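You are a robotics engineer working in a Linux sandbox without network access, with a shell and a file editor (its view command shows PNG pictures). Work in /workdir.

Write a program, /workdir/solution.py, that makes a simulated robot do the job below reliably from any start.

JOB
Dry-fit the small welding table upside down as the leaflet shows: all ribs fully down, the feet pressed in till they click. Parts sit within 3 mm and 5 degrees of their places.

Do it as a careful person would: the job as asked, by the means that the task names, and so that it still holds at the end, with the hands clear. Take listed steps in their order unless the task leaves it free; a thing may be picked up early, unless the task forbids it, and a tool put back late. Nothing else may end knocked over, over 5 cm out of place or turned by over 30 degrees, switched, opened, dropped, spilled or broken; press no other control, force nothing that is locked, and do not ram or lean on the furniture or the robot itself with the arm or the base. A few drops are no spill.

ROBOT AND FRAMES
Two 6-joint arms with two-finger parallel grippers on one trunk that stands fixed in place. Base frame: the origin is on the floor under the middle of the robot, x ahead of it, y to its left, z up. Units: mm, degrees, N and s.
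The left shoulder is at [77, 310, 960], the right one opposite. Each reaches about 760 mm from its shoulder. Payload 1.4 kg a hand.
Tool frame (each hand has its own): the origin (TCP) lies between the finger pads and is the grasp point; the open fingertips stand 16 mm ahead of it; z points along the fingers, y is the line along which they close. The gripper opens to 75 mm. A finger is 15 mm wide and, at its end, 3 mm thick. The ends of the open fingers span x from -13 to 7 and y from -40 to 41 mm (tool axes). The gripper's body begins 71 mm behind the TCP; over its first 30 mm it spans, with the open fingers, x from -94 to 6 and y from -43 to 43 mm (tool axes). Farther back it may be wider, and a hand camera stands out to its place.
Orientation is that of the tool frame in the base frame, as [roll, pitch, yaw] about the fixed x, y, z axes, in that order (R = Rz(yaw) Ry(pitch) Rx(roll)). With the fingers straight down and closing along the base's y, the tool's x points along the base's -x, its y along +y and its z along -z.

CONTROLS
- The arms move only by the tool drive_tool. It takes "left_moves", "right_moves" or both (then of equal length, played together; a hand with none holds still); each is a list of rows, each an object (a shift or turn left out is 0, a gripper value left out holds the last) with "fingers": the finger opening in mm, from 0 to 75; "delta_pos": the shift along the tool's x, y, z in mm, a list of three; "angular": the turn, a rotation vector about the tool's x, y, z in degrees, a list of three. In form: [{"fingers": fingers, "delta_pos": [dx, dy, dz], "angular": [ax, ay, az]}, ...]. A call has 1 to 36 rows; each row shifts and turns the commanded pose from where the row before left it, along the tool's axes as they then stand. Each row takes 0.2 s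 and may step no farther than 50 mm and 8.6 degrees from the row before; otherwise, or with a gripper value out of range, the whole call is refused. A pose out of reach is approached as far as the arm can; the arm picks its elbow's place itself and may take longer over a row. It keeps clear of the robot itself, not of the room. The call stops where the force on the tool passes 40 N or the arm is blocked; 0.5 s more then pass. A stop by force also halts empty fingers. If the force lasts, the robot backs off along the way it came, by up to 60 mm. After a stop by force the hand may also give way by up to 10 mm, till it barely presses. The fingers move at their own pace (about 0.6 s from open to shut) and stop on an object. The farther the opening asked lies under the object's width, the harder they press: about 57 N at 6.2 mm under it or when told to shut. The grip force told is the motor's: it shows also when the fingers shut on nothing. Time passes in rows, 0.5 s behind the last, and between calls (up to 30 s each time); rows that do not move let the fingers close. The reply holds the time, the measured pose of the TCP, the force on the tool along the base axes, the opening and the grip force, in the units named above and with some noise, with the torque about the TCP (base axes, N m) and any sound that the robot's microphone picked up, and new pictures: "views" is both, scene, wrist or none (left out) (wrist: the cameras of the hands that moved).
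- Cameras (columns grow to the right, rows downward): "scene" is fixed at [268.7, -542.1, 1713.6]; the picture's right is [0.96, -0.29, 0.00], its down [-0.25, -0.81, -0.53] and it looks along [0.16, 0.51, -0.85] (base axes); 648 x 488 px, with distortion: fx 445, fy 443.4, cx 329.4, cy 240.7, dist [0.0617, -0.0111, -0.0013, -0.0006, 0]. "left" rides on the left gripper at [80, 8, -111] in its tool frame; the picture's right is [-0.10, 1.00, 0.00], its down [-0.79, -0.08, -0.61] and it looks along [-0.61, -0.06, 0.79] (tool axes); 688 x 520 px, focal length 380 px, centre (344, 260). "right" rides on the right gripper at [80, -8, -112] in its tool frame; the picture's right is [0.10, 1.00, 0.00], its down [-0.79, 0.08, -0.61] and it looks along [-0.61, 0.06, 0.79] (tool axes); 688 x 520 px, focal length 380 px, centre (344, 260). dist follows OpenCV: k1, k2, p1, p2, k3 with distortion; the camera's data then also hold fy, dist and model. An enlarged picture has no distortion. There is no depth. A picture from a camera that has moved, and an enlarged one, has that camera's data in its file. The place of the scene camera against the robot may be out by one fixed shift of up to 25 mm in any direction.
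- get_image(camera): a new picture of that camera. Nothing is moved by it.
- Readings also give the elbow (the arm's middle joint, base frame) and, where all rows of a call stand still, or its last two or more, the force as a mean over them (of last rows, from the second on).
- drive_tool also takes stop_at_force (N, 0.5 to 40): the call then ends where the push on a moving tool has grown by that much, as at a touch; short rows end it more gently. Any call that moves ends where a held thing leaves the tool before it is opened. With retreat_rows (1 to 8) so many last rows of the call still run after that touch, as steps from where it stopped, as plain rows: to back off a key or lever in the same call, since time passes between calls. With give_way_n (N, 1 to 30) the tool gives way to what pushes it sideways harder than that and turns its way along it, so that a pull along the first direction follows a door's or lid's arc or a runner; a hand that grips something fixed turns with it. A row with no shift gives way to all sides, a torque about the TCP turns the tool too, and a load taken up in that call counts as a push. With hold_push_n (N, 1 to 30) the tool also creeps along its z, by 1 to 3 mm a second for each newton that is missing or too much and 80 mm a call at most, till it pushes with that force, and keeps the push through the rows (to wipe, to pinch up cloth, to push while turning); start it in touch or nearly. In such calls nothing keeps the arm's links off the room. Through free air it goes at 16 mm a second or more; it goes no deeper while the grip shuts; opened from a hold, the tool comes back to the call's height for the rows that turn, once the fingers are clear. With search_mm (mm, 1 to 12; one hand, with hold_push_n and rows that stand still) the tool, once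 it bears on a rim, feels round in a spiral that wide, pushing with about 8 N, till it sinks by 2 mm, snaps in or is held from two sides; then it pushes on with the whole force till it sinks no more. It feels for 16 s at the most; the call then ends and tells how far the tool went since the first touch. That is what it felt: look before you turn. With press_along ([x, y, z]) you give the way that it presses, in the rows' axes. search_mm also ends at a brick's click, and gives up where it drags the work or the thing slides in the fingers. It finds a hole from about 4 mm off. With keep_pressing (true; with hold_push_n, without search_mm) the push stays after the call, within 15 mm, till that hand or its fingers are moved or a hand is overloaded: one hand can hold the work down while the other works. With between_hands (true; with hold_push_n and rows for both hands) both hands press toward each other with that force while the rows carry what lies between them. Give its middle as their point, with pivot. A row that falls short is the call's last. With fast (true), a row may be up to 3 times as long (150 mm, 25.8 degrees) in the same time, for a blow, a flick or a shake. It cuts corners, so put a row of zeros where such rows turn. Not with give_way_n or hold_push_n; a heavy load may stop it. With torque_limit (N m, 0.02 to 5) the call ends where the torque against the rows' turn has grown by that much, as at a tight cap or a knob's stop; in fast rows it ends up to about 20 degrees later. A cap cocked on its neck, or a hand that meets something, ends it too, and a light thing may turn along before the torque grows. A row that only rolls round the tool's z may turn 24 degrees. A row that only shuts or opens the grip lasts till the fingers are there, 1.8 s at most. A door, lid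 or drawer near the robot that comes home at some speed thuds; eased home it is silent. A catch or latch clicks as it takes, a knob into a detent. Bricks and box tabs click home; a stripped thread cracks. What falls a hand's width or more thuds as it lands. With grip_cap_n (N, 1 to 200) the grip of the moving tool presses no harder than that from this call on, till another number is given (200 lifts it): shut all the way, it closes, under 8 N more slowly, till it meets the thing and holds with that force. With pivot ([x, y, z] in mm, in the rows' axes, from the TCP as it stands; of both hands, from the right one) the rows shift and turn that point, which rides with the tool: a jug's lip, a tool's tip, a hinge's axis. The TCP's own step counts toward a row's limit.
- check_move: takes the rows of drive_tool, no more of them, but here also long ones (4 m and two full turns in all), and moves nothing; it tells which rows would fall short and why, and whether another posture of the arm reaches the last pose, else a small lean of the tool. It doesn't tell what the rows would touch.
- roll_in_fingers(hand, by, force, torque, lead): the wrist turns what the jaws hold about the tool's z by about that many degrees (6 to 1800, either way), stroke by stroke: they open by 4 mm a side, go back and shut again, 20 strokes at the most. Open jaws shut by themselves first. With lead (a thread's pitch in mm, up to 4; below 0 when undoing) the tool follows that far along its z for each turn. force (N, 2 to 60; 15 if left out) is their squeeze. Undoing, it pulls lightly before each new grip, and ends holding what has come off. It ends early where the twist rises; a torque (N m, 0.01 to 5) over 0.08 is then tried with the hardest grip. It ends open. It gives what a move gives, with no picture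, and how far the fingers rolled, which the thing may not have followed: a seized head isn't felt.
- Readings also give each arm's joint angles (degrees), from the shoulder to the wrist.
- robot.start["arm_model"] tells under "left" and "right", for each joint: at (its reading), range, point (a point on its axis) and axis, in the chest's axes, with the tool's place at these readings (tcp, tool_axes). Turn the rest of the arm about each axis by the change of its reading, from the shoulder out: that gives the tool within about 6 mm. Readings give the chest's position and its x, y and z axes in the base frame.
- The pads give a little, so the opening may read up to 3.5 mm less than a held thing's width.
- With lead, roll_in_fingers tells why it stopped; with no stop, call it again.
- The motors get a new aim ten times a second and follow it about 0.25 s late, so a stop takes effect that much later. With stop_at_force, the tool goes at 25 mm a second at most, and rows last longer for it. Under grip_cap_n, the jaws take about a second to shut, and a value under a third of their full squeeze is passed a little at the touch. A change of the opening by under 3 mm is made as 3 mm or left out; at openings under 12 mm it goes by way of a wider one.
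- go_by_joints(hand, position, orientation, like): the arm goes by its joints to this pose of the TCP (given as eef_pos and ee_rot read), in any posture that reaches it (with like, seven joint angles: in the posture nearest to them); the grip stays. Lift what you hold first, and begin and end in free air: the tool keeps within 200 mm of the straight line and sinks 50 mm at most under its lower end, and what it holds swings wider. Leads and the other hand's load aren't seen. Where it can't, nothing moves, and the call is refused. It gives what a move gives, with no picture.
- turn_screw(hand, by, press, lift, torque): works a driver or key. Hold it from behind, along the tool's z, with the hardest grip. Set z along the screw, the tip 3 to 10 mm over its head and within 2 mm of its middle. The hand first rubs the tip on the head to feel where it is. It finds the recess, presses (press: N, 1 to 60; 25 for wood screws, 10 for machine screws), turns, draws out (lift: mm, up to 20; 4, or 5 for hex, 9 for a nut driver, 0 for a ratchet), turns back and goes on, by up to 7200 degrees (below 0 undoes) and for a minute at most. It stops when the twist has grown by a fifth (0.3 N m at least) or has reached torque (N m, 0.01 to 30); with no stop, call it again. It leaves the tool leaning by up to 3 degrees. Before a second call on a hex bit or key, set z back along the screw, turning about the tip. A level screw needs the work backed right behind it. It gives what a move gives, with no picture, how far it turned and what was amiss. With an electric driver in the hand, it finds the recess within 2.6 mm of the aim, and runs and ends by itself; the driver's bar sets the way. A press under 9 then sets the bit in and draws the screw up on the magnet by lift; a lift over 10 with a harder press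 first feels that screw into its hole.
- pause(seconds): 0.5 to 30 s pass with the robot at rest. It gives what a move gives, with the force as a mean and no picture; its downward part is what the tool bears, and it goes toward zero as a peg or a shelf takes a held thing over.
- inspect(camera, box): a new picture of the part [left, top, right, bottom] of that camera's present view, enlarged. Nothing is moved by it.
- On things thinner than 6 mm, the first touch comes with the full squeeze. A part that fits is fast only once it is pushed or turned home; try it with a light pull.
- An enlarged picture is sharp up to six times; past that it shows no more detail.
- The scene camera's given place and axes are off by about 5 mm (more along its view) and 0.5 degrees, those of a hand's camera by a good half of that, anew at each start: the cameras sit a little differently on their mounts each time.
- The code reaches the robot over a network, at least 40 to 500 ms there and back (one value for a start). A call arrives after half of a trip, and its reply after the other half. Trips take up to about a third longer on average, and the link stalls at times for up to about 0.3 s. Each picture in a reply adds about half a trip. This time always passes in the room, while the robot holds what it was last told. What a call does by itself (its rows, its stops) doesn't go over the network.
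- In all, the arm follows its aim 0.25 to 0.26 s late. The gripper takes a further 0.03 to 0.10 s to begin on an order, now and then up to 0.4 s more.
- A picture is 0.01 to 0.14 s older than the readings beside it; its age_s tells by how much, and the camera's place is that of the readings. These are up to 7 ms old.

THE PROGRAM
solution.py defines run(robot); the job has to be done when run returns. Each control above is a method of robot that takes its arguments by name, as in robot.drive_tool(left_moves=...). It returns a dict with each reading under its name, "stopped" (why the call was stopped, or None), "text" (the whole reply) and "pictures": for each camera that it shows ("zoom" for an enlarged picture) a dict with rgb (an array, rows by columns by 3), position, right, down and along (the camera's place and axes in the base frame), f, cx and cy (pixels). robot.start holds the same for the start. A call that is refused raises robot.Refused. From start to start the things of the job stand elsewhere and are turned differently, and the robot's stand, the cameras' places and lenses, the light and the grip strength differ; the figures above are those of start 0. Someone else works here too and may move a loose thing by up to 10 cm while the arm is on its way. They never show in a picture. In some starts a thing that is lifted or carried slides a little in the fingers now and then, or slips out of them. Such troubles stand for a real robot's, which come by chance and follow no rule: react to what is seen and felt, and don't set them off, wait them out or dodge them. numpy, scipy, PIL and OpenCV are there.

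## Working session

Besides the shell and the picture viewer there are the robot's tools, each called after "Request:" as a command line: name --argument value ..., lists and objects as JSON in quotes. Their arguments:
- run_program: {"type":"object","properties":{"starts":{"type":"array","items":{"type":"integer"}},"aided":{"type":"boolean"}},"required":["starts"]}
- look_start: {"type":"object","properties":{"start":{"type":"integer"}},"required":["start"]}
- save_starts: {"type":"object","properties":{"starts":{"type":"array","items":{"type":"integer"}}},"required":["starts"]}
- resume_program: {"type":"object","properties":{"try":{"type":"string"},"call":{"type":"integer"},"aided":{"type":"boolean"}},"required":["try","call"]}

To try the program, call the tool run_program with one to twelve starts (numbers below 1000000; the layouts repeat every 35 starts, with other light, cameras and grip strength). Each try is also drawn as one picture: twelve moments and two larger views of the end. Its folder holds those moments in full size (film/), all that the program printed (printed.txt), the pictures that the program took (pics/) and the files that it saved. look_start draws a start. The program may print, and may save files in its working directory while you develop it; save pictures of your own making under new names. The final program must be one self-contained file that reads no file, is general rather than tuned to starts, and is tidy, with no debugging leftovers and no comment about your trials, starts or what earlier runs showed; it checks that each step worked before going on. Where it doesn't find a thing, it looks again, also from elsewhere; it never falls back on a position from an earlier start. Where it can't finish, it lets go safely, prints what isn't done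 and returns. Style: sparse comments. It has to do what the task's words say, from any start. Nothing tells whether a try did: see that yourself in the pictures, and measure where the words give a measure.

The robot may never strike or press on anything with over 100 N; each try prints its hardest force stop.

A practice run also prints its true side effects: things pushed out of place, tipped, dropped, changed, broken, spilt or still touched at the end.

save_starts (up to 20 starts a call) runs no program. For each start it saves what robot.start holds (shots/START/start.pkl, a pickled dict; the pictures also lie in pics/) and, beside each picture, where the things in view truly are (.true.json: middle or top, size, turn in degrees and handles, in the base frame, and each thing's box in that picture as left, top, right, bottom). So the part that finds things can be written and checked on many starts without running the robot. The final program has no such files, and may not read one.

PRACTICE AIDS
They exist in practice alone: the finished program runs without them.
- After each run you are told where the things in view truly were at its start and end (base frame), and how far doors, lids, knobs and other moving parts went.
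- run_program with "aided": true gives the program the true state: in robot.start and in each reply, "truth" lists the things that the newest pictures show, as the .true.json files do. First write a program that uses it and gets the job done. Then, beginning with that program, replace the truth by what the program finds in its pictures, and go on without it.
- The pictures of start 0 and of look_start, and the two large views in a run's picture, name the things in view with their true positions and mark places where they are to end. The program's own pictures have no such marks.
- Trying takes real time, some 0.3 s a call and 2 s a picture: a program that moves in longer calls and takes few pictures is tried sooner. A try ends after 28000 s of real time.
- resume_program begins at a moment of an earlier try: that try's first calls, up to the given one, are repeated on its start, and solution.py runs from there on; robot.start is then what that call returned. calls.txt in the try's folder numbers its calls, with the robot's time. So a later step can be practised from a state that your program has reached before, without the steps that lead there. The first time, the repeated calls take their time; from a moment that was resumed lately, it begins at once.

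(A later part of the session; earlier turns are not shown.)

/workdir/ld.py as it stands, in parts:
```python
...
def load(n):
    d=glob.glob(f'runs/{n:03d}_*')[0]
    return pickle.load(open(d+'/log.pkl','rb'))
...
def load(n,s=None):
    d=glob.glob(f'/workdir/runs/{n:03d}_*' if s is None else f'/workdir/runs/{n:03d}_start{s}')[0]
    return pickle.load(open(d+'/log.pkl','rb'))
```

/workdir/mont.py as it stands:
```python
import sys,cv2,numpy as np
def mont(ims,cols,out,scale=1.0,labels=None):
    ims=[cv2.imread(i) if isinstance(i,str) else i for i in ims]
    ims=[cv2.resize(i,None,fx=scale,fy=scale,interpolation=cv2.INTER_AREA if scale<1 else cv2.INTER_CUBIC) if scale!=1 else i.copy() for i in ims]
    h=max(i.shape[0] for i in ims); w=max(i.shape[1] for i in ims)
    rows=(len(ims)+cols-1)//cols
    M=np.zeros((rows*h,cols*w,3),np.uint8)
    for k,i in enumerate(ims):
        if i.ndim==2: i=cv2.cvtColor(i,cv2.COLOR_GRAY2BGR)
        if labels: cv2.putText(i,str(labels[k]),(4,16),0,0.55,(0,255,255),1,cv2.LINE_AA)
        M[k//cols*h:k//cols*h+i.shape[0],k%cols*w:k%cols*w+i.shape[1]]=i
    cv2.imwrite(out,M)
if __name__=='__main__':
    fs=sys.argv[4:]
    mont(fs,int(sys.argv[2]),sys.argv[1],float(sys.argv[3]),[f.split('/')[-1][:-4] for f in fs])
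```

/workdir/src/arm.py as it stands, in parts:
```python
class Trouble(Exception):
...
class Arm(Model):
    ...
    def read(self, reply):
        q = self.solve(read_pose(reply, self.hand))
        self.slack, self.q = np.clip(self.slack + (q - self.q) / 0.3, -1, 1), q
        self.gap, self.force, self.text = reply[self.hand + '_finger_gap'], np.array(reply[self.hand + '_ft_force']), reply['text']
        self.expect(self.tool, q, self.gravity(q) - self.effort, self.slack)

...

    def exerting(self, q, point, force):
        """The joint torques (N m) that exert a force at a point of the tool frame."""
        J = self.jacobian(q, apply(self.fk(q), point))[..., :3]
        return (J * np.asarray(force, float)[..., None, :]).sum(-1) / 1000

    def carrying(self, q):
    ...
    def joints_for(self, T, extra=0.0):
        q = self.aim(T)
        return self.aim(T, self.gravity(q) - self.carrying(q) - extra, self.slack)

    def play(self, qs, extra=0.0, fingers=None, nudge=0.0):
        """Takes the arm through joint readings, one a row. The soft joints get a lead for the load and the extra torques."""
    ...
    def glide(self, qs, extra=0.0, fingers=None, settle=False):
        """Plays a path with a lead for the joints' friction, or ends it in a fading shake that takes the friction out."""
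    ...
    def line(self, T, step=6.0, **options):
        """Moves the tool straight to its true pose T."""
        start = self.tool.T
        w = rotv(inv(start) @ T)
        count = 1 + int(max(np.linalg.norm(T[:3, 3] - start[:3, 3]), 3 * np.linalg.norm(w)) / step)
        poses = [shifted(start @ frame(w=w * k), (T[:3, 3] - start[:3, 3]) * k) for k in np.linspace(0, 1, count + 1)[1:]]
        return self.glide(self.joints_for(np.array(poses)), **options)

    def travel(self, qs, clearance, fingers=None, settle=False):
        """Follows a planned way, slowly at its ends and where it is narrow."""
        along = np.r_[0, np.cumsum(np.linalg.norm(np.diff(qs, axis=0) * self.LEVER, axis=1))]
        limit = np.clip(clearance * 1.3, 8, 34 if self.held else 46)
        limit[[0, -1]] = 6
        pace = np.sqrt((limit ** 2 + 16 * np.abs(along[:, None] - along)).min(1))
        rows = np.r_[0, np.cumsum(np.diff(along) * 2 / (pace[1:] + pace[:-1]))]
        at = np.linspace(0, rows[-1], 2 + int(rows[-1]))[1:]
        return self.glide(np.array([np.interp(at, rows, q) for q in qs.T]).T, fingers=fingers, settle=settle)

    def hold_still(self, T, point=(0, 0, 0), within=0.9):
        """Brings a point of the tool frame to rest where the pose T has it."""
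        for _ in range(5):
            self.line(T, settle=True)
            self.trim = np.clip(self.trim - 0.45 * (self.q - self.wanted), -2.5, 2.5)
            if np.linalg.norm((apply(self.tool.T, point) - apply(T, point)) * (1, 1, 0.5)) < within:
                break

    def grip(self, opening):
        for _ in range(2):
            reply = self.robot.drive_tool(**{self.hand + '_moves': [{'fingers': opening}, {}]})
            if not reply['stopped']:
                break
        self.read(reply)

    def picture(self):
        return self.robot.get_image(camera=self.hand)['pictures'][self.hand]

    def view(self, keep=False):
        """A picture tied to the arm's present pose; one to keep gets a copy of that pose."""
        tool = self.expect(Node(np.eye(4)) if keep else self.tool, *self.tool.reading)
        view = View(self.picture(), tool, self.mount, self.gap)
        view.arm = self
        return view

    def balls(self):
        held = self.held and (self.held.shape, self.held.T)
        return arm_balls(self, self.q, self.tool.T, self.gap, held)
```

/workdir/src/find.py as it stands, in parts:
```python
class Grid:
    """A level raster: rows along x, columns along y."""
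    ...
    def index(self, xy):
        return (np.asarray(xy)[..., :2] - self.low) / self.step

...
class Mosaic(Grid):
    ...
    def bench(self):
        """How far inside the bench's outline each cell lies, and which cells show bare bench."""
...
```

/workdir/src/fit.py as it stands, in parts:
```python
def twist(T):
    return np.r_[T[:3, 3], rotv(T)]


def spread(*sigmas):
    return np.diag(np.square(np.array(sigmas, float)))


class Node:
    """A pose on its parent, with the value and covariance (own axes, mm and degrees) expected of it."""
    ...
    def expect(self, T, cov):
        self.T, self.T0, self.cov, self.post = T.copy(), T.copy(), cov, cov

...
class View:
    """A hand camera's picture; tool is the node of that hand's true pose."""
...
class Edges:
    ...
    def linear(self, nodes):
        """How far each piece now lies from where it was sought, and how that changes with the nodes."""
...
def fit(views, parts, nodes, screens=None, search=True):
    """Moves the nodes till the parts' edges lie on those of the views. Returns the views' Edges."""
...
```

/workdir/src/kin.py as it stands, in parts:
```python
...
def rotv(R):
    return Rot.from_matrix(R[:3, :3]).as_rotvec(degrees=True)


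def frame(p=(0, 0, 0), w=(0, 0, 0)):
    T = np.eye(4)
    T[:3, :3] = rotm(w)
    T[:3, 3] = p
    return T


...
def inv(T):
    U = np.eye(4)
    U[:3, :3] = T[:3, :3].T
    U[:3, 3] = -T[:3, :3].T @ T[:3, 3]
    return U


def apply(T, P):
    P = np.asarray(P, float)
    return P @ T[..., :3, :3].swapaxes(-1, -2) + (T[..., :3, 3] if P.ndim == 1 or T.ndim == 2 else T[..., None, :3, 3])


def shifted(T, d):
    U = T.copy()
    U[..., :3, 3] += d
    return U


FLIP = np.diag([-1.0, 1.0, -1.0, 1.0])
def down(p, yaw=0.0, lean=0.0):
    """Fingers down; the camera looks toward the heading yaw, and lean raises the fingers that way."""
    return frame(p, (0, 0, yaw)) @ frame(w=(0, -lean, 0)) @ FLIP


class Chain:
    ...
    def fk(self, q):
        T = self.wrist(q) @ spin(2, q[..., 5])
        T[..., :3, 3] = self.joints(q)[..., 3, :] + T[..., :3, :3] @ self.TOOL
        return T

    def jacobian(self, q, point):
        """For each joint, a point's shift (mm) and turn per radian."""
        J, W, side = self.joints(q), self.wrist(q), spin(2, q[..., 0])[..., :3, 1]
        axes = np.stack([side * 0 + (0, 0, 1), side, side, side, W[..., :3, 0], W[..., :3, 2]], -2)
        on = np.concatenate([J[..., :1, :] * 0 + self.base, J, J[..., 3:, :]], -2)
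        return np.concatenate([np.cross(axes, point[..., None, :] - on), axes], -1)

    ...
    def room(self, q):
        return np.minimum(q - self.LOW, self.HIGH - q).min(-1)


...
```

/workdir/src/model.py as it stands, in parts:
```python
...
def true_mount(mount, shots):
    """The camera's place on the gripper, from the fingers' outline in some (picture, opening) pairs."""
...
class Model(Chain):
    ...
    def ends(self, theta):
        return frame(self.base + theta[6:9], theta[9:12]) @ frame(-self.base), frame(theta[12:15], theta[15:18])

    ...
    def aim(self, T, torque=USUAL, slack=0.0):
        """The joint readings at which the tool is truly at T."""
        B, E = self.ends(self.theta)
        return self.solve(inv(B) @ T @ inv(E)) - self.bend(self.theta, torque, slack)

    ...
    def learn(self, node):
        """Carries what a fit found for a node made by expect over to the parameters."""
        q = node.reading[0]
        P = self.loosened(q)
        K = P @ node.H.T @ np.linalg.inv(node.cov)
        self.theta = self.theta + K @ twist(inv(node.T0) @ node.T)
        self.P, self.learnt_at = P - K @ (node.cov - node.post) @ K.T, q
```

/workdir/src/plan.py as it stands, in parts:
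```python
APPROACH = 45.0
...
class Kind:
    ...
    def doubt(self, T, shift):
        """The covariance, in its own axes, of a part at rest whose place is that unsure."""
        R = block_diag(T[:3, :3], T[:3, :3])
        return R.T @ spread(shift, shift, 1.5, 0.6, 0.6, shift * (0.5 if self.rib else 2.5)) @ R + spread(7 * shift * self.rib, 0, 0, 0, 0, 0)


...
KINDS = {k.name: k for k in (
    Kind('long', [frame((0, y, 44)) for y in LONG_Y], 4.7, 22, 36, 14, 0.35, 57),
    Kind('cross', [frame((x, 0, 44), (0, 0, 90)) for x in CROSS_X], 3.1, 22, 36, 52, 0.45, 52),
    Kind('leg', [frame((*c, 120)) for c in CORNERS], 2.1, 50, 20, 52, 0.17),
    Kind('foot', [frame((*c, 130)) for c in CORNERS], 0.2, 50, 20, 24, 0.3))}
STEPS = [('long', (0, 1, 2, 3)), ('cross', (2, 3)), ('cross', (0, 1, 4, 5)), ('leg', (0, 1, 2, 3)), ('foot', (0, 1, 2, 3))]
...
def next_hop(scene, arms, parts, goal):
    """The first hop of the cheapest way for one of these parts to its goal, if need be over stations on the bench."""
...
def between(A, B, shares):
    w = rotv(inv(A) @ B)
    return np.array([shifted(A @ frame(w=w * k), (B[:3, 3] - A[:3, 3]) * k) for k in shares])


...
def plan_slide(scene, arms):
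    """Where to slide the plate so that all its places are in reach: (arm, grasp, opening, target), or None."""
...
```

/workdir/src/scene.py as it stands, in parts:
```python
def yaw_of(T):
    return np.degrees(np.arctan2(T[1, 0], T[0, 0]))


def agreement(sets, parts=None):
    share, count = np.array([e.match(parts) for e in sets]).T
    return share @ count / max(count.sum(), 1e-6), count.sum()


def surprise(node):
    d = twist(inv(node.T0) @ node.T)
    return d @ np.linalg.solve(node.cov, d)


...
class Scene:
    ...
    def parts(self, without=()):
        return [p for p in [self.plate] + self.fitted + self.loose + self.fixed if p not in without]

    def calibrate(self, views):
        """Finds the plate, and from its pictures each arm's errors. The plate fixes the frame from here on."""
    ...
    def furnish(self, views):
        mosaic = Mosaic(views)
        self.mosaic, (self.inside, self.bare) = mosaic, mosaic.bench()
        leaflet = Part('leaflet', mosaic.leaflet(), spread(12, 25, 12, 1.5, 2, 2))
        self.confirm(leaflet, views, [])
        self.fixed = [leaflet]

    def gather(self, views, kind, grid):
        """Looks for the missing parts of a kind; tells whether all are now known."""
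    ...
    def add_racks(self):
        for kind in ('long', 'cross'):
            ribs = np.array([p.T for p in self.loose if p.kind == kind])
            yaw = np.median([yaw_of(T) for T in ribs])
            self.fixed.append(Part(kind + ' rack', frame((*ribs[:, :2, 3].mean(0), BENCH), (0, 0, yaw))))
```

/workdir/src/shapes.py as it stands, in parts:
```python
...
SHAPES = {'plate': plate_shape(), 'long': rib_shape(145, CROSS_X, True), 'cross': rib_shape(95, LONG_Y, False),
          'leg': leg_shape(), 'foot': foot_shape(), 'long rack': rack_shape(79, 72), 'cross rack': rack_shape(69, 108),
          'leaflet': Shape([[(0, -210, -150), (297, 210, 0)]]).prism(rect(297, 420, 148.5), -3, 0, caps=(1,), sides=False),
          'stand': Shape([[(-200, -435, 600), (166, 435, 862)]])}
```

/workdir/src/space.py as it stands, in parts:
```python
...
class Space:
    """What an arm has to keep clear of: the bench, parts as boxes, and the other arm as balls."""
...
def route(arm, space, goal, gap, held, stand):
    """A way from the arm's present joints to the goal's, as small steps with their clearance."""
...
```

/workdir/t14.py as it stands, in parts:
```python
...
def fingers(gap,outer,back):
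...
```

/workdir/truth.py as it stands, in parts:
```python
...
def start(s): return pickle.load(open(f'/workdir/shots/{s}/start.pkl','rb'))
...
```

```bash
cd /workdir; python - <<'EOF'
s=open('src/arm.py').read()
s=s.replace('''    def exerting(self, q, point, force):
        """The joint torques (N m) that exert a force at a point of the tool frame."""
        J = self.jacobian(q, apply(self.fk(q), point))[..., :3]
        return (J * np.asarray(force, float)[..., None, :]).sum(-1) / 1000
''','''    def exerting(self, q, point, force, twist=0.0):
        """The joint torques (N m) that exert a force at a point of the tool frame, and a torque about the vertical."""
        J = self.jacobian(q, apply(self.fk(q), point))
        force = np.asarray(force, float) @ self.ends(self.theta)[0][:3, :3]
        return (J[..., :3] * force[..., None, :]).sum(-1) / 1000 + J[..., 5] * twist
''')
s=s.replace('''        start = self.tool.T
        w = rotv(inv(start) @ T)
        count = 1 + int(max(np.linalg.norm(T[:3, 3] - start[:3, 3]), 3 * np.linalg.norm(w)) / step)
        poses = [shifted(start @ frame(w=w * k), (T[:3, 3] - start[:3, 3]) * k) for k in np.linspace(0, 1, count + 1)[1:]]
        return self.glide(self.joints_for(np.array(poses)), **options)
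''','''        d = twist(inv(self.tool.T) @ T)
        count = 1 + int(max(np.linalg.norm(d[:3]), 3 * np.linalg.norm(d[3:])) / step)
        return self.glide(self.joints_for(between(self.tool.T, T, np.linspace(0, 1, count + 1)[1:])), **options)

    def swing(self, T, fingers=None):
        """Moves by the joints, for use high over the bench."""
        return self.travel(np.linspace(self.q, self.joints_for(T), 30), np.full(30, 40.0), fingers)

    def bear(self, poses, point, forces, twist=0.0, shake=0.0):
        """Goes through tool poses while exerting forces at a point of the tool frame; shaking takes the joints' friction out."""
        extra = self.exerting(self.aim(poses), point, forces, twist)
        nudge = shake * (-1) ** np.arange(len(poses))[:, None] * self.FRICTION
        nudge[-1] = 0
        return self.play(self.joints_for(poses, extra), extra, nudge=nudge)

    def relax(self, rows=3):
        """Takes all push out of the arm where it stands, and the weight of what it holds."""
        start, load, self.load = self.sent - self.trim, self.load, 0.0
        self.play(np.linspace(start, self.q, rows + 1)[1:])
''')
open('src/arm.py','w').write(s)
EOF
cat > src/job.py <<'EOF'


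SURVEY = [(330, 130, -35, 12), (400, 200, -100, 10), (190, 60, -10, 0), (300, -20, 35, 12), (430, 250, 0, 28),
          (450, 480, -60, 15), (320, 330, 0, 15), (300, 300, 75, 5), (200, 520, -10, 10), (150, 330, 0, 0)]
BENCH_GRID = Grid((130, -700), (898, 700), 2.0)
UP = np.array([0, 0, 1.0])


def level(T):
    return frame(T[:3, 3], (0, 0, yaw_of(T)))


class Job:
    def __init__(self, robot):
        self.robot, self.scene = robot, Scene()
        self.arms = [Arm(robot, hand) for hand in ('left', 'right')]
        self.busy = None

    # Moving about

    @staticmethod
    def parking(arm):
        return down((270, arm.side * 430, 985), 0, 10)

    def go(self, arm, T, fingers=None, settle=False):
        if self.busy not in (None, arm):
            self.go(self.busy, self.parking(self.busy))
        self.busy = arm
        other = self.arms[arm is self.arms[0]]
        held = arm.held and (arm.held.shape, arm.held.T)
        way = route(arm, Space(self.scene.parts(), other.balls()), arm.joints_for(T), max(arm.gap, fingers or 0), held, Space([self.scene.stand]))
        if way is None:
            raise Trouble('no free way')
        note('go', arm.hand, len(way[0]), way[1].min())
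        if not arm.travel(*way, fingers, settle):
            raise Trouble('the arm was stopped on its way')

    # Seeing

    @staticmethod
    def outlook(arm, x, y, yaw, lean):
        """A tool pose high over the bench that has the camera as near above a place as the arm can bring it."""
        T = down((0, 0, 980), yaw, lean)
        T[:2, 3] = (x, y) - apply(T, arm.mount[:3, 3])[:2]
        while arm.room(arm.aim(T)) < 4:
            T[:2, 3] += 0.02 * (arm.base[:2] + (200, 0) - T[:2, 3])
        return T

    def survey(self):
        views = []
        for arm in self.arms:
            arm.swing(self.parking(arm), 75)
        for arm in self.arms:
            shots = [(arm.picture(), arm.tool.reading, arm.gap)]
            for x, y, yaw, lean in SURVEY:
                arm.swing(self.outlook(arm, x, arm.side * y, arm.side * yaw, lean), 0)
                shots.append((arm.picture(), arm.tool.reading, arm.gap))
            arm.swing(self.parking(arm))
            shut = {**shots[1][0], 'rgb': np.median([s[0]['rgb'] for s in shots[1:6]], 0).astype(np.uint8)}
            arm.mount = true_mount(arm.mount, [(shut, 0), (shots[0][0], 75)])
            views += [arm.view(shot) for shot in shots]
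        if not self.scene.calibrate(views):
            raise Trouble('the plate was not found')
        self.scene.furnish(views)
        for kind in KINDS:
            self.scene.gather(views, kind, BENCH_GRID)
        self.scene.add_racks()
        for arm in self.arms:
            arm.expect(arm.tool, *arm.tool.reading)

    def spot(self, arm, part):
        """Finds a loose part anew from close by."""
        T = part.T
        part.expect(T, KINDS[part.kind].doubt(T, 2))
        sets = fit([arm.view()], [part], [part], self.scene.parts())
        share, count = agreement(sets)
        note('spot', part.kind, share, count, twist(inv(T) @ part.T), sets)
        if share < 0.6 or count < 8:
            part.T = T
            raise Trouble('not there')

    def sight_plate(self, arm, view, doubt=0.5):
        """Fits the hand and the plate, with all that is on it, to each other."""
        scene, plate = self.scene, self.scene.plate
        before, reading = plate.T, arm.tool.reading
        for shift in (doubt, 4 * doubt + 2):
            plate.expect(before, spread(shift, shift, 0.01, 0.002, 0.002, shift / 3))
            arm.expect(arm.tool, *reading)
            sets = fit([view], [plate] + scene.fitted, [arm.tool, plate], scene.parts() + [arm.held] * bool(arm.held))
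            share, count = agreement(sets)
            note('plate', share, count, surprise(arm.tool), twist(inv(arm.tool.T0) @ arm.tool.T), twist(inv(before) @ plate.T)[[0, 1, 5]], sets)
            if share > 0.62 and count > 20 and surprise(arm.tool) < 60:
                arm.learn(arm.tool)
                return True
        plate.T = before
        arm.expect(arm.tool, *reading)
        return False

    def sight_held(self, arm, view):
        """Finds how the held part lies in the fingers."""
        part, before = arm.held, arm.held.T
        for wide in (1, 4):
            part.expect(before, spread(2.5 * wide, 0.6, 2 * wide, 0.7, 2.5 * wide, 0.7 if KINDS[part.kind].rib else 2))
            sets = fit([view], [part], [part], self.scene.parts() + [part])
            share, count = agreement(sets)
            note('held', part.kind, share, count, twist(inv(before) @ part.T), np.sqrt(np.diag(part.post)), sets)
            if share > 0.65 and count > 5:
                return True
        part.T = before
        return False

    def sight(self, arm):
        view = arm.view()
        return self.sight_held(arm, view) & self.sight_plate(arm, view)

    # Sliding the plate

    def slide(self, arm, grasp, gap, target):
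        plate = self.scene.plate
        self.go(arm, shifted(plate.T @ grasp, 40 * UP), gap, settle=True)
        if not self.sight_plate(arm, arm.view()):
            raise Trouble('the plate is not where it was')
        arm.hold_still(shifted(plate.T @ grasp, 9 * UP), (0, 0, 16))
        self.sight_plate(arm, arm.view())
        arm.hold_still(shifted(plate.T @ grasp, 7 * UP), (0, 0, 16))
        arm.line(plate.T @ grasp, step=2, settle=True)
        note('in holes', twist(inv(plate.T) @ arm.tool.T @ inv(grasp)))
        arm.grip(20)
        note('web', arm.gap, twist(inv(plate.T) @ arm.tool.T @ inv(grasp)))
        if not gap - 16 < arm.gap < gap - 2:
            arm.grip(gap)
            arm.line(shifted(plate.T @ grasp, 40 * UP))
            raise Trouble('the fingers missed the holes')
        force, torque, tips = np.array([0, 0, -2.0]), 0.0, (1, 0, 13)
        for _ in range(45):
            left = twist(inv(plate.T) @ target)
            size = max(np.linalg.norm(left[:2]), 3 * abs(left[5]))
            if size < 6:
                break
            poses = between(plate.T, target, np.linspace(0, min(12 / size, 1), 4)[1:]) @ grasp
            arm.bear(poses, tips, force, torque)
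            now = level(arm.tool.T @ inv(grasp))
            plate.T = shifted(now, (plate.T[2, 3] - now[2, 3]) * UP)
            force[:2] += 0.12 * (apply(poses[-1], tips) - apply(arm.tool.T, tips))[:2]
            force[:2] *= min(1, 22 / np.linalg.norm(force[:2]))
            torque = np.clip(torque + 0.08 * yaw_of(poses[-1] @ inv(arm.tool.T)), -2, 2)
            note('drag', twist(inv(plate.T) @ target)[[0, 1, 5]], force, torque, twist(inv(plate.T) @ arm.tool.T @ inv(grasp))[2:5], arm.gap)
        arm.bear(np.array([plate.T @ grasp] * 4), tips, force * np.linspace(1, 0, 4)[:, None], 0, 1)
        arm.grip(gap)
        arm.line(shifted(plate.T @ grasp, 40 * UP), step=4, settle=True)
        if not self.sight_plate(arm, arm.view(), 3):
            raise Trouble('the plate is not where it was')

    # Picking and placing

    def pick(self, hop):
        arm, part, way = hop.arm, hop.part, KINDS[hop.part.kind]
        part.T = hop.source
        back = frame((0, 0, -APPROACH))
        self.go(arm, part.T @ hop.grasp @ back, way.opening, settle=True)
        self.spot(arm, part)
        T = part.T @ hop.grasp
        arm.hold_still(T @ back, within=2)
        arm.line(T, step=5, settle=True)
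        note('at grasp', twist(inv(part.T) @ arm.tool.T @ inv(hop.grasp)))
        arm.grip(0)
        note('gripped', arm.gap, twist(inv(part.T) @ arm.tool.T @ inv(hop.grasp)))
        if not max(way.width - 5, 1) < arm.gap < way.width + 3:
            arm.grip(way.opening)
            arm.line(T @ back)
            raise Trouble('the grip missed')
        slip = twist(hop.grasp @ inv(arm.tool.T) @ part.T)
        self.scene.loose.remove(part)
        part.parent, part.T = arm.tool, inv(hop.grasp) @ frame(slip[:3] * (1, 0, 1), slip[3:] * (0, 1, 0))
        arm.held, arm.load = part, way.weight
        arm.line(shifted(T, way.lift * UP), step=5)

    def carry(self, arm, pose, **options):
        self.go(arm, pose @ inv(arm.held.T), **options)

    def poise(self, arm, pose, within=0.8):
        """Brings the held part's lower end to rest where this pose has it."""
        part = arm.held
        arm.hold_still(pose @ inv(part.T), apply(part.T, -KINDS[part.kind].height * UP), within)

    def push(self, arm, poses, forces, shake=1.0):
        """Takes the held part through poses while its lower end exerts forces."""
        part = arm.held
        return arm.bear(np.asarray(poses) @ inv(part.T), apply(part.T, -KINDS[part.kind].height * UP), forces, 0, shake)

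    def offset(self, arm, goal):
        """Where the held part's lower end is against the goal's, and how it is turned."""
        end = frame(-KINDS[arm.held.kind].height * UP)
        return twist(inv(goal @ end) @ arm.held.world @ end)

    def release(self, arm):
        part, way = arm.held, KINDS[arm.held.kind]
        part.T, part.parent, arm.held, arm.load = part.world, None, None, 0.0
        T = arm.tool.T
        arm.line(T, settle=True)
        arm.grip(way.opening)
        arm.line(T @ frame((0, 0, -APPROACH)), step=6, settle=True)
        return part

    def set_down(self, arm, pose):
        way = KINDS[arm.held.kind]
        self.carry(arm, shifted(pose, 25 * UP), settle=True)
        self.sight_held(arm, arm.view())
        self.poise(arm, shifted(pose, 6 * UP), 2)
        self.push(arm, [shifted(pose, z * UP) for z in (4, 2, 0, -1, -2, -2, -2)], -np.linspace(0, 2, 7)[:, None] * UP, 0.8)
        note('set down', self.offset(arm, pose))
        part = self.release(arm)
        now = level(part.T)
        part.T = shifted(now, (pose[2, 3] - now[2, 3]) * UP)
        self.scene.loose.append(part)

    def insert(self, arm, place):
        part, plate = arm.held, self.scene.plate
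        way = KINDS[part.kind]
        depth = {'long': 5.4, 'cross': 44, 'leg': 44, 'foot': 14}[part.kind]
        end = frame(-way.height * UP)
        tilt, toward = np.zeros(3), np.zeros(3)
        if part.kind == 'long':
            toward[1] = 1
            tilt[0] = -6
        if part.kind in ('leg', 'foot'):
            toward[:2] = 1
            tilt[:2] = -3, 3

        def pose(height, short=0.0, lean=0.0, wiggle=0.0):
            return plate.T @ place @ end @ frame(height * UP - short * toward, lean * tilt + wiggle * UP) @ inv(end)

        self.carry(arm, pose(way.hover + 25), settle=True)
        if not self.sight(arm):
            raise Trouble('lost sight')
        short = {'long': 3.0, 'cross': 0, 'leg': 1.5, 'foot': 1.5}[part.kind]
        drop = {'long': 0.3, 'cross': 0, 'leg': 1.5, 'foot': 1.3}[part.kind]
        for attempt in range(4):
            self.poise(arm, pose(depth + drop + 3.5, short, 1), 1.5)
            self.sight(arm)
            self.poise(arm, pose(depth + drop + 2.5, short, 1))
            note('poised', self.offset(arm, pose(0)))
            heights = depth + drop + np.array([1.5, 0.5, -0.5, -1, -1, -1])
            self.push(arm, [pose(z, short, 1) for z in heights], -np.array([0, 0, 0.5, 1.5, 3, 4])[:, None] * UP, 0.8)
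            note('landed', self.offset(arm, pose(0)))
            side = (plate.T @ place)[:3, :3] @ toward
            if short:
                n = 14
                self.push(arm, [pose(depth - 1, 0, 1, (part.kind == 'long') * np.sin(k * np.pi / 3)) for k in range(n)],
                          np.minimum(np.arange(1, n + 1) / 9, 1)[:, None] * 3.2 * side - 4 * UP)
                note('pushed', self.offset(arm, pose(0)))
                self.push(arm, [pose(depth - 2 - 2 * k, 0, 1 - k) for k in np.linspace(0, 1, 7)], np.linspace(3.2, 1, 7)[:, None] * side - 4 * UP)
                note('upright', self.offset(arm, pose(0)))
            height, stuck = self.offset(arm, pose(0))[2], 0
            while height > 1.5 and stuck < 2:
                if stuck:
                    a = np.arange(13) * np.pi / 4
                    round_about = np.c_[np.cos(a), np.sin(a), 0 * a] * np.sin(a / 3)[:, None] ** 0.5 * 3
                    self.push(arm, [pose(max(height - 5, 0), wiggle=np.sin(k * 1.5)) for k in a], round_about - 4 * UP)
                else:
                    self.push(arm, [pose(max(z, -1)) for z in height - np.arange(1, 6) * 3], -3 * UP)
                before, height = height, self.offset(arm, pose(0))[2]
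                stuck = stuck + 1 if before - height < 2 else 0
                note('lowered', self.offset(arm, pose(0)), arm.text.count('click'))
                if part.kind == 'foot' and height < 9:
                    break
            self.sight(arm)
            height = self.offset(arm, pose(0))[2]
            note('seen', self.offset(arm, pose(0)))
            if height < (10 if part.kind == 'foot' else 1.8):
                break
            self.push(arm, [pose(z) for z in np.linspace(height, depth + 4, 4 + int((depth - height) / 4))], np.zeros(3))
        else:
            raise Trouble('it does not go in')
        if part.kind == 'foot':
            for force in (6, 10, 14, 18, 22, 26, 30):
                self.push(arm, [pose(0)] * 4, -force * UP, 0)
                note('press', force, self.offset(arm, pose(0)), arm.force, arm.text.count('click'))
                if 'click' in arm.text:
                    break
            self.push(arm, [pose(0)] * 5, -np.linspace(force, 0, 5)[:, None] * UP, 0)
        self.release(arm)
        part.parent = plate
        part.expect(place, spread(0.4, 0.4, 2, 0.6, 0.6, 0.4))
        self.scene.fitted.append(part)
        view = arm.view()
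        self.sight_plate(arm, view)
        sets = fit([view], [part], [part], self.scene.parts())
        note('check', agreement(sets), twist(inv(place) @ part.T), sets)
        part.T = place

    def fit_part(self, kind, place):
        scene = self.scene
        while True:
            checkpoint(self)
            hop = next_hop(scene, self.arms, [p for p in scene.loose if p.kind == kind], scene.plate.T @ place)
            if hop is None:
                raise Trouble('out of reach')
            note('HOP', kind, hop.arm.hand, hop.final, hop.cost, hop.source[:3, 3], hop.target[:3, 3], twist(hop.grasp @ FLIP)[[0, 4]])
            self.pick(hop)
            if hop.final:
                return self.insert(hop.arm, inv(scene.plate.T) @ hop.target if False else place @ level(inv(place) @ inv(hop.plate) @ hop.target))
            self.set_down(hop.arm, hop.target)

    def assemble(self):
        scene = self.scene
        if scene.plate is None:
            self.survey()
            checkpoint(self)
        if not scene.fitted:
            plan = plan_slide(scene, self.arms)
            if plan:
                self.slide(*plan)
        for kind, slots in STEPS:
            for place in sorted((KINDS[kind].places[i] for i in slots), key=lambda T: -(scene.plate.T @ T)[0, 3]):
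                if not any(p.kind == kind and np.allclose(p.T[:3, 3], place[:3, 3], atol=3) for p in scene.fitted):
                    self.fit_part(kind, place)
        self.go(self.busy, self.parking(self.busy))


def run(robot):
    Job(robot).assemble()
EOF
python - <<'EOF'
s=open('/workdir/src/job.py').read()
s=s.replace("""            self.pick(hop)
            if hop.final:
                return self.insert(hop.arm, inv(scene.plate.T) @ hop.target if False else place @ level(inv(place) @ inv(hop.plate) @ hop.target))
""","""            turned = inv(scene.plate.T) @ hop.target
            self.pick(hop)
            if hop.final:
                return self.insert(hop.arm, turned)
""")
open('/workdir/src/job.py','w').write(s)
s=open('/workdir/src/arm.py').read()
a=s.index("    def view(self"); b=s.index("    def balls")
s=s[:a]+'''    def view(self, shot=None):
        """A new picture, tied to the hand, or the view of a shot (picture, readings, opening) with a pose of its own."""
        if shot:
            view = View(shot[0], self.expect(Node(np.eye(4)), *shot[1]), self.mount, shot[2])
        else:
            view = View(self.picture(), self.expect(self.tool, *self.tool.reading), self.mount, self.gap)
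        view.arm = self
        return view

'''+s[b:]
a=s.index("    def relax("); b=s.index("    def travel")
s=s[:a]+s[b:]
open('/workdir/src/arm.py','w').write(s)
EOF
cat > src/tail.py <<'EOF'


import pickle, os, sys, time, traceback, types, json
np.set_printoptions(precision=2, suppress=True, linewidth=250)
cv2.setNumThreads(1)
CONF = json.load(open('/workdir/conf.json'))
_S = dict(calls=0, pic=0, time=0.0, log=None, events=[])


def _draw(e):
    v = e.view
    im = cv2.convertScaleAbs(np.ascontiguousarray(v.rgb[..., ::-1]), alpha=1.4)
    for e in _S['sets']:
        if len(e[0]):
            for uv, a, g in zip(*e):
                cv2.line(im, tuple(np.round((uv - a * .2) * 16).astype(int)), tuple(np.round((uv + a * .2) * 16).astype(int)), (0, 255, 0) if g else (0, 0, 255), 1, cv2.LINE_AA, 4)
    return im


def note(*a):
    if _S['log'] is None:
        _S['log'] = open('log.txt', 'w'); os.makedirs('ov', exist_ok=True)
    out = []
    for x in a:
        if isinstance(x, list) and x and isinstance(x[0], Edges):
            e = x[0]
            if _S.get('view') is not e.view.rgb:
                _S['view'], _S['sets'] = e.view.rgb, []
            if len(e.uv):
                t = e.linear([])[0]
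                _S['sets'].append((e.uv + e.normal * t[:, None], e.along, ((np.abs(e.peak - t[:, None]) < 1.2) & (e.strength > .2)).any(1)))
            cv2.imwrite('ov/%03d.jpg' % _S['pic'], _draw(e)); out.append('#%d' % _S['pic'])
        elif isinstance(x, (float, np.floating)): out.append('%.2f' % x)
        elif isinstance(x, np.ndarray): out.append('[' + ' '.join('%.1f' % y for y in x.ravel()) + ']')
        elif isinstance(x, tuple): out.append(' '.join('%.2f' % y for y in x))
        else: out.append(str(x))
    _S['log'].write('%d %.0f ' % (_S['calls'], _S['time']) + ' '.join(out) + '\n'); _S['log'].flush()


class _Robot:
    def __init__(s, robot): s.r, s.start, s.Refused = robot, robot.start, robot.Refused

    def __getattr__(s, name):
        def call(**k):
            _S['calls'] += 1
            try: r = getattr(s.r, name)(**k)
            except s.Refused as e:
                note('REFUSED', name, str(e)[:200]); raise
            _S['time'] = r.get('time', _S['time']); _S['pic'] += len(r.get('pictures') or ())
            extra = [l for l in r['text'].split('\n') if not l.startswith(('left', 'right', 'chest', 'time'))]
            if r.get('stopped') or (name != 'get_image' and any(w in r['text'] for w in ('sound', 'short', 'click', 'thud'))): note('REPLY', name, r.get('stopped'), '|'.join(extra)[:300])
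            return r
        return call


class _P(pickle.Pickler):
    def persistent_id(s, o):
        if isinstance(o, _Robot): return 'robot'
        if isinstance(o, type) and globals().get(o.__name__) is o and o.__module__ == __name__: return 'c' + o.__name__
        if isinstance(o, Shape):
            for k, v in SHAPES.items():
                if v is o: return 's' + k


def checkpoint(job):
    os.makedirs('ck', exist_ok=True)
    with open('ck/%d.pkl' % _S['calls'], 'wb') as f: _P(f).dump((job, _S['calls'], _S['pic']))


def restore(path, robot=None):
    class U(pickle.Unpickler):
        def persistent_load(s, k): return robot if k == 'robot' else globals()[k[1:]] if k[0] == 'c' else SHAPES[k[1:]]
    return U(open(path, 'rb')).load()


_run = run


def run(robot):
    robot = _Robot(robot); t0 = time.process_time()
    try:
        if CONF.get('resume'):
            job, _S['calls'], _S['pic'] = restore(CONF['resume'], robot)
            exec(CONF.get('exec', ''), globals(), locals())
            job.assemble()
        else:
            _run(robot)
    except Exception:
        note('CRASH', traceback.format_exc()); print(traceback.format_exc()[-300:])
    note('END cpu', time.process_time() - t0)
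EOF
cat > build.sh <<'EOF'
#!/bin/bash
# ./build.sh dev | final
cd /workdir/src; F="kin.py shapes.py fit.py model.py find.py space.py scene.py plan.py arm.py job.py"
if [ "$1" = final ]; then cat $F | grep -vE '^\s*(note|checkpoint)\(' > ../solution.py
else (echo "import os; os.environ['OPENBLAS_NUM_THREADS']='1'"; cat $F tail.py) > ../solution.py; fi
cd ..; python -m py_compile solution.py && wc -l solution.py
EOF
chmod +x build.sh; echo '{}' > conf.json; ./build.sh dev
```

```text
1601 solution.py
```

Request:
run_program --starts '[25,18]'

```text
start 25: the program ran to its end; ended at 426 s after 180 calls; force stops 0; side effects: st long3 is still touched; picture: runs/016_start25/film.png
truly, at the start (base frame, mm): slotted table plate middle [396.0, 1.0, 743.0], turned -10.0 degrees; long tabbed rib middle [437.0, 278.0, 773.0], turned -6.0 degrees; long tabbed rib middle [434.0, 242.0, 773.0], turned -6.0 degrees; long tabbed rib middle [430.0, 207.0, 773.0], turned -6.0 degrees; long tabbed rib middle [426.0, 171.0, 773.0], turned -6.0 degrees; short cross rib middle [488.0, -256.0, 770.0], turned -6.0 degrees; short cross rib middle [484.0, -292.0, 770.0], turned -6.0 degrees; short cross rib middle [481.0, -328.0, 770.0], turned -6.0 degrees; short cross rib middle [477.0, -364.0, 770.0], turned -6.0 degrees; short cross rib middle [474.0, -400.0, 770.0], turned -6.0 degrees; short cross rib middle [470.0, -436.0, 770.0], turned -6.0 degrees; square tube leg middle [336.0, 386.0, 800.0], turned 89.0 degrees; square tube leg middle [252.0, 397.0, 800.0], turned 62.0 degrees; square tube leg middle [436.0, 402.0, 800.0], turned -97.0 degrees; square tube leg middle [230.0, 310.0, 800.0], turned 15.0 degrees; push-in foot middle [284.0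, -533.0, 752.0], turned -20.0 degrees
truly, at the end (base frame, mm): slotted table plate middle [396.0, 2.0, 743.0], turned -10.0 degrees; long tabbed rib middle [410.0, 86.0, 765.0], turned -10.0 degrees; long tabbed rib middle [404.0, 50.0, 765.0], turned -10.0 degrees; long tabbed rib middle [430.0, 207.0, 773.0], turned -6.0 degrees; long tabbed rib middle [394.0, -48.0, 771.0], turned -9.0 degrees; short cross rib middle [488.0, -256.0, 770.0], turned -6.0 degrees; short cross rib middle [484.0, -292.0, 770.0], turned -6.0 degrees; short cross rib middle [481.0, -328.0, 770.0], turned -6.0 degrees; short cross rib middle [477.0, -364.0, 770.0], turned -6.0 degrees; short cross rib middle [474.0, -400.0, 770.0], turned -6.0 degrees; short cross rib middle [470.0, -436.0, 770.0], turned -6.0 degrees; square tube leg middle [336.0, 386.0, 800.0], turned 89.0 degrees; square tube leg middle [252.0, 397.0, 800.0], turned 62.0 degrees; square tube leg middle [436.0, 402.0, 800.0], turned -97.0 degrees; square tube leg middle [230.0, 310.0, 800.0], turned 15.0 degrees; push-in foot middle [284.0, -533.0, 752.0], turned -20.0 degrees
f.fit_part(kind, place)
    ~~~~~~~~~~~~~^^^^^^^^^^^^^
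  File "solution.py", line 1491, in fit_part
    return self.insert(hop.arm, turned)
           ~~~~~~~~~~~^^^^^^^^^^^^^^^^^
  File "solution.py", line 1462, in insert
    raise Trouble('it does not go in')
<run_path>.Trouble: it does not go in

start 18: the program ran to its end; ended at 409 s after 163 calls; force stops 0; side effects: st long2 is still touched; picture: runs/016_start18/film.png
truly, at the start (base frame, mm): slotted table plate middle [481.0, -38.0, 743.0], turned 10.0 degrees; long tabbed rib middle [489.0, 347.0, 773.0], turned 3.0 degrees; long tabbed rib middle [492.0, 311.0, 773.0], turned 3.0 degrees; long tabbed rib middle [494.0, 275.0, 773.0], turned 3.0 degrees; long tabbed rib middle [496.0, 239.0, 773.0], turned 3.0 degrees; short cross rib middle [515.0, -205.0, 770.0], turned 1.0 degrees; short cross rib middle [515.0, -241.0, 770.0], turned 1.0 degrees; short cross rib middle [516.0, -277.0, 770.0], turned 1.0 degrees; short cross rib middle [517.0, -313.0, 770.0], turned 1.0 degrees; short cross rib middle [517.0, -349.0, 770.0], turned 1.0 degrees; short cross rib middle [518.0, -385.0, 770.0], turned 1.0 degrees; square tube leg middle [594.0, 155.0, 800.0], turned 25.0 degrees; square tube leg middle [539.0, 425.0, 800.0], turned 158.0 degrees; square tube leg middle [269.0, 258.0, 800.0], turned 172.0 degrees; square tube leg middle [394.0, 480.0, 800.0], turned -154.0 degrees; push-in foot middle [648.0, -264.0, 752.0], turned -101.0 degrees
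truly, at the end (base frame, mm): slotted table plate middle [381.0, -22.0, 743.0], turned 10.0 degrees; long tabbed rib middle [395.0, -102.0, 765.0], turned 10.0 degrees; long tabbed rib middle [389.0, -67.0, 765.0], turned 10.0 degrees; long tabbed rib middle [388.0, 21.0, 814.0], turned 10.0 degrees; long tabbed rib middle [496.0, 239.0, 773.0], turned 3.0 degrees; short cross rib middle [515.0, -205.0, 770.0], turned 1.0 degrees; short cross rib middle [515.0, -241.0, 770.0], turned 1.0 degrees; short cross rib middle [516.0, -277.0, 770.0], turned 1.0 degrees; short cross rib middle [517.0, -313.0, 770.0], turned 1.0 degrees; short cross rib middle [517.0, -349.0, 770.0], turned 1.0 degrees; short cross rib middle [518.0, -385.0, 770.0], turned 1.0 degrees; square tube leg middle [594.0, 155.0, 800.0], turned 25.0 degrees; square tube leg middle [539.0, 425.0, 800.0], turned 158.0 degrees; square tube leg middle [269.0, 258.0, 800.0], turned 172.0 degrees; square tube leg middle [394.0, 480.0, 800.0], turned -154.0 degrees; push-in foot middle [648.0, -264.0, 752.0], turned -101.0 degrees
semble
    self.fit_part(kind, place)
    ~~~~~~~~~~~~~^^^^^^^^^^^^^
  File "solution.py", line 1491, in fit_part
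    return self.insert(hop.arm, turned)
           ~~~~~~~~~~~^^^^^^^^^^^^^^^^^
  File "solution.py", line 1423, in insert
    raise Trouble('lost sight')
<run_path>.Trouble: lost sight
```

```bash
cd /workdir; head -75 runs/016_start18/log.txt | cut -c1-170; grep -n "HOP" runs/016_start18/log.txt; tail -32 runs/016_start18/log.txt | head -14 | cut -c1-170
```

```text
48 88 slide 390.22 67.60 68.45
48 88 go right 56 36.03
50 104 plate 1.00 149.79 4.27 [1.6 1.9 0.2 -0.0 -0.1 -0.2] [0.2 -0.3 -0.1] #23
56 120 plate 1.00 156.62 3.44 [0.2 -0.9 0.6 0.1 0.1 0.1] [-0.2 0.4 0.1] #24
58 128 in holes [-0.2 -0.1 0.4 0.0 -0.0 -0.1]
59 129 web 33.50 [-0.2 -0.1 0.5 0.0 0.1 0.0]
60 130 drag [-96.8 18.8 -0.1] [-1.3 -0.2 -2.0] -0.01 [1.0 0.3 -2.0] 33.50
61 131 drag [-95.6 18.5 -0.1] [-2.6 -0.3 -2.0] -0.01 [0.8 0.2 -1.7] 33.50
62 133 drag [-91.6 17.1 0.1] [-3.5 -0.3 -2.0] 0.00 [1.5 0.1 -1.3] 33.50
63 134 drag [-85.5 16.3 0.1] [-4.2 -0.3 -2.0] 0.00 [1.4 0.1 -1.3] 33.50
64 135 drag [-78.4 14.8 0.2] [-4.8 -0.3 -2.0] 0.01 [1.5 0.1 -0.9] 33.50
65 136 drag [-70.3 13.0 0.0] [-5.2 -0.4 -2.0] 0.00 [1.4 -0.1 -0.7] 33.50
66 138 drag [-61.3 10.9 0.0] [-5.5 -0.4 -2.0] 0.00 [1.4 -0.1 -0.7] 33.50
67 139 drag [-51.4 9.5 -0.2] [-5.8 -0.4 -2.0] -0.01 [1.3 -0.1 -0.4] 33.50
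68 140 drag [-39.9 7.3 -0.1] [-5.8 -0.4 -2.0] -0.01 [1.5 -0.0 -0.2] 33.50
69 142 drag [-29.5 4.8 -0.2] [-6.0 -0.5 -2.0] -0.02 [1.0 -0.1 -0.2] 33.50
70 143 drag [-16.7 2.4 -0.3] [-5.8 -0.5 -2.0] -0.03 [1.3 -0.1 0.1] 33.50
71 144 drag [-5.3 0.6 -0.1] [-5.9 -0.5 -2.0] -0.04 [1.0 -0.0 -0.2] 33.50
75 152 plate 1.00 149.35 0.63 [-0.5 0.1 -0.1 0.0 -0.1 -0.0] [-0.8 -1.8 -0.2] #25
75 152 HOP long left True 2.39 [476.7 348.5 800.2] [406.4 -120.5 790.0] [-1.7 -20.0]
75 152 go right 58 35.66
76 157 go left 30 18.99
78 162 spot long 0.98 83.49 [-1.5 0.9 -0.3 0.2 0.2 0.2] #26
81 174 at grasp [1.0 1.5 0.3 -0.1 -0.2 0.1]
82 175 gripped 4.60 [0.9 0.6 0.4 -0.2 -0.2 0.0]
83 177 go left 74 27.92
86 186 held long 0.89 35.69 [-0.3 -0.5 -1.5 0.2 -2.7 0.2] [1.2 0.2 1.5 0.2 1.5 0.2] #27
86 186 plate 1.00 127.54 3.76 [0.7 0.1 -0.6 0.3 -0.1 -0.1] [0.1 -0.4 0.0] #27
92 206 held long 0.89 36.73 [0.5 0.3 0.9 -0.3 0.9 -0.1] [1.1 0.2 1.5 0.2 1.4 0.2] #28
92 206 plate 0.98 125.05 6.23 [-2.2 -0.6 0.2 0.2 -0.1 -0.1] [-0.6 0.0 -0.0] #28
97 222 poised [-1.2 -1.6 7.1 -5.5 0.3 0.1]
98 224 landed [-0.6 -5.4 6.4 -6.6 -0.1 0.0]
99 228 pushed [-2.2 2.4 1.5 -5.5 0.3 0.1]
100 230 upright [-0.2 4.8 0.5 0.5 0.3 0.2]
101 230 held long 0.78 32.00 [-0.2 -0.0 0.4 -0.1 -0.5 -0.1] [1.1 0.2 1.5 0.2 1.5 0.2] #29
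101 230 plate 1.00 133.93 20.74 [0.7 -3.0 -1.5 0.1 -0.2 0.2] [0.3 1.3 0.1] #29
101 230 seen [-1.3 0.4 2.1 0.4 -0.5 -0.2]
107 246 held long 0.93 14.79 [0.4 -0.8 -0.2 -1.9 -1.2 0.0] [1.7 0.3 1.6 0.3 2.1 0.3] #30
107 246 plate 0.98 129.64 8.56 [-1.2 -1.2 0.6 0.1 0.1 -0.1] [-0.7 0.6 -0.1] #30
112 262 poised [0.3 -2.1 7.1 -6.0 -0.2 0.1]
113 264 landed [-0.5 -3.2 2.3 -6.0 0.1 0.0]
114 267 pushed [-1.7 -0.9 2.5 -6.2 0.4 0.1]
115 269 upright [0.6 0.6 2.1 -0.5 0.3 0.1]
116 271 lowered [-0.8 0.1 1.6 -0.1 0.3 -0.1] 0
117 275 lowered [-1.4 0.7 1.6 0.4 0.1 0.2] 0
118 275 held long 0.90 41.42 [0.5 0.2 -0.8 -0.5 -0.7 -0.5] [1.1 0.2 1.6 0.2 1.6 0.2] #31
118 275 plate 0.99 139.71 9.91 [-0.2 -2.0 -0.5 -0.0 -0.2 0.1] [-0.2 1.1 -0.0] #31
118 275 seen [0.1 -2.5 1.3 -0.1 -0.8 -0.5]
122 285 plate 0.75 227.29 15.63 [2.1 1.0 1.4 -0.4 0.2 0.1] [0.7 -0.2 -0.1] #32
122 285 check 0.41 57.42 [-0.2 1.8 -2.8 0.1 -0.1 0.9] #32
122 285 HOP long left True 1.88 [480.5 311.9 798.1] [398.1 -83.3 790.0] [-0.9 -10.0]
122 285 go left 63 5.11
124 292 spot long 0.98 94.54 [2.7 -3.1 0.4 0.6 0.1 -0.2] #33
129 311 at grasp [0.8 -1.6 1.3 0.1 -0.1 0.0]
130 312 gripped 4.60 [0.7 -1.0 1.0 0.1 -0.0 0.1]
131 315 go left 61 24.39
133 322 held long 0.86 36.27 [1.0 -0.2 -1.1 0.0 -0.6 0.3] [0.9 0.2 1.4 0.2 1.6 0.2] #34
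133 322 plate 0.84 211.19 13.09 [-0.4 -3.1 -0.8 0.4 -0.0 -0.0] [-0.2 1.1 -0.0] #34
139 340 held long 0.80 35.28 [-0.2 -0.1 0.3 0.0 -0.2 -0.0] [0.9 0.2 1.4 0.2 1.6 0.2] #35
139 340 plate 0.77 192.75 4.57 [-1.6 -0.2 -0.2 0.0 0.0 -0.2] [-0.5 0.2 -0.1] #35
144 356 poised [1.0 -4.0 7.3 -6.2 -0.2 -0.0]
145 358 landed [-0.5 -3.0 5.7 -6.0 0.2 -0.0]
146 362 pushed [-0.6 2.5 1.4 -5.8 0.5 0.1]
147 364 upright [0.2 3.8 0.3 0.1 0.5 0.3]
148 364 held long 0.81 31.94 [-0.4 0.0 0.2 -0.1 -0.9 -0.1] [0.9 0.2 1.4 0.2 1.7 0.2] #36
148 364 plate 0.82 175.45 14.58 [0.5 -2.2 -1.2 -0.0 0.0 0.1] [0.0 1.3 -0.0] #36
148 364 seen [-0.2 0.3 1.6 0.0 -0.4 0.1]
152 373 plate 0.76 296.85 1.79 [0.3 0.7 0.5 -0.1 0.1 0.0] [0.1 -0.4 0.1] #37
152 373 check 0.71 67.51 [0.2 0.0 2.9 0.3 -0.4 0.0] #37
152 373 HOP long left True 1.49 [484.2 276.2 798.2] [376.8 15.0 790.0] [-0.9 -10.0]
152 373 go left 46 8.33
154 379 spot long 0.65 86.56 [-2.9 -3.0 -0.9 -0.4 -0.1 -0.4] #38
159 398 at grasp [-1.9 -0.6 -0.7 0.2 0.4 0.2]
160 399 gripped 4.70 [-1.7 -1.2 -0.1 -0.1 0.5 0.2]
161 402 go left 50 23.53
20:75 152 HOP long left True 2.39 [476.7 348.5 800.2] [406.4 -120.5 790.0] [-1.7 -20.0]
51:122 285 HOP long left True 1.88 [480.5 311.9 798.1] [398.1 -83.3 790.0] [-0.9 -10.0]
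70:152 373 HOP long left True 1.49 [484.2 276.2 798.2] [376.8 15.0 790.0] [-0.9 -10.0]
148 364 plate 0.82 175.45 14.58 [0.5 -2.2 -1.2 -0.0 0.0 0.1] [0.0 1.3 -0.0] #36
148 364 seen [-0.2 0.3 1.6 0.0 -0.4 0.1]
152 373 plate 0.76 296.85 1.79 [0.3 0.7 0.5 -0.1 0.1 0.0] [0.1 -0.4 0.1] #37
152 373 check 0.71 67.51 [0.2 0.0 2.9 0.3 -0.4 0.0] #37
152 373 HOP long left True 1.49 [484.2 276.2 798.2] [376.8 15.0 790.0] [-0.9 -10.0]
152 373 go left 46 8.33
154 379 spot long 0.65 86.56 [-2.9 -3.0 -0.9 -0.4 -0.1 -0.4] #38
159 398 at grasp [-1.9 -0.6 -0.7 0.2 0.4 0.2]
160 399 gripped 4.70 [-1.7 -1.2 -0.1 -0.1 0.5 0.2]
161 402 go left 50 23.53
163 409 held long 0.64 37.33 [-3.0 -0.6 -0.8 0.2 -0.4 -0.0] [1.0 0.2 1.5 0.2 1.8 0.2] #39
163 409 held long 0.68 35.41 [-5.7 -0.5 1.6 0.2 -2.0 -0.0] [1.7 0.3 3.8 0.2 3.7 0.3] #39
163 409 plate 0.49 344.93 4.79 [0.9 -1.4 -1.1 0.1 0.1 0.1] [0.4 0.4 -0.0] #39
163 409 plate 0.57 366.96 3.40 [0.1 0.5 0.3 -0.3 -0.0 0.1] [-0.7 10.1 -0.2] #39
```

```bash
cd /workdir; d=runs/016_start18/ov; python mont.py v/m.png 2 1.0 $d/028.jpg $d/032.jpg $d/038.jpg $d/039.jpg
```

```text
(no output)
```

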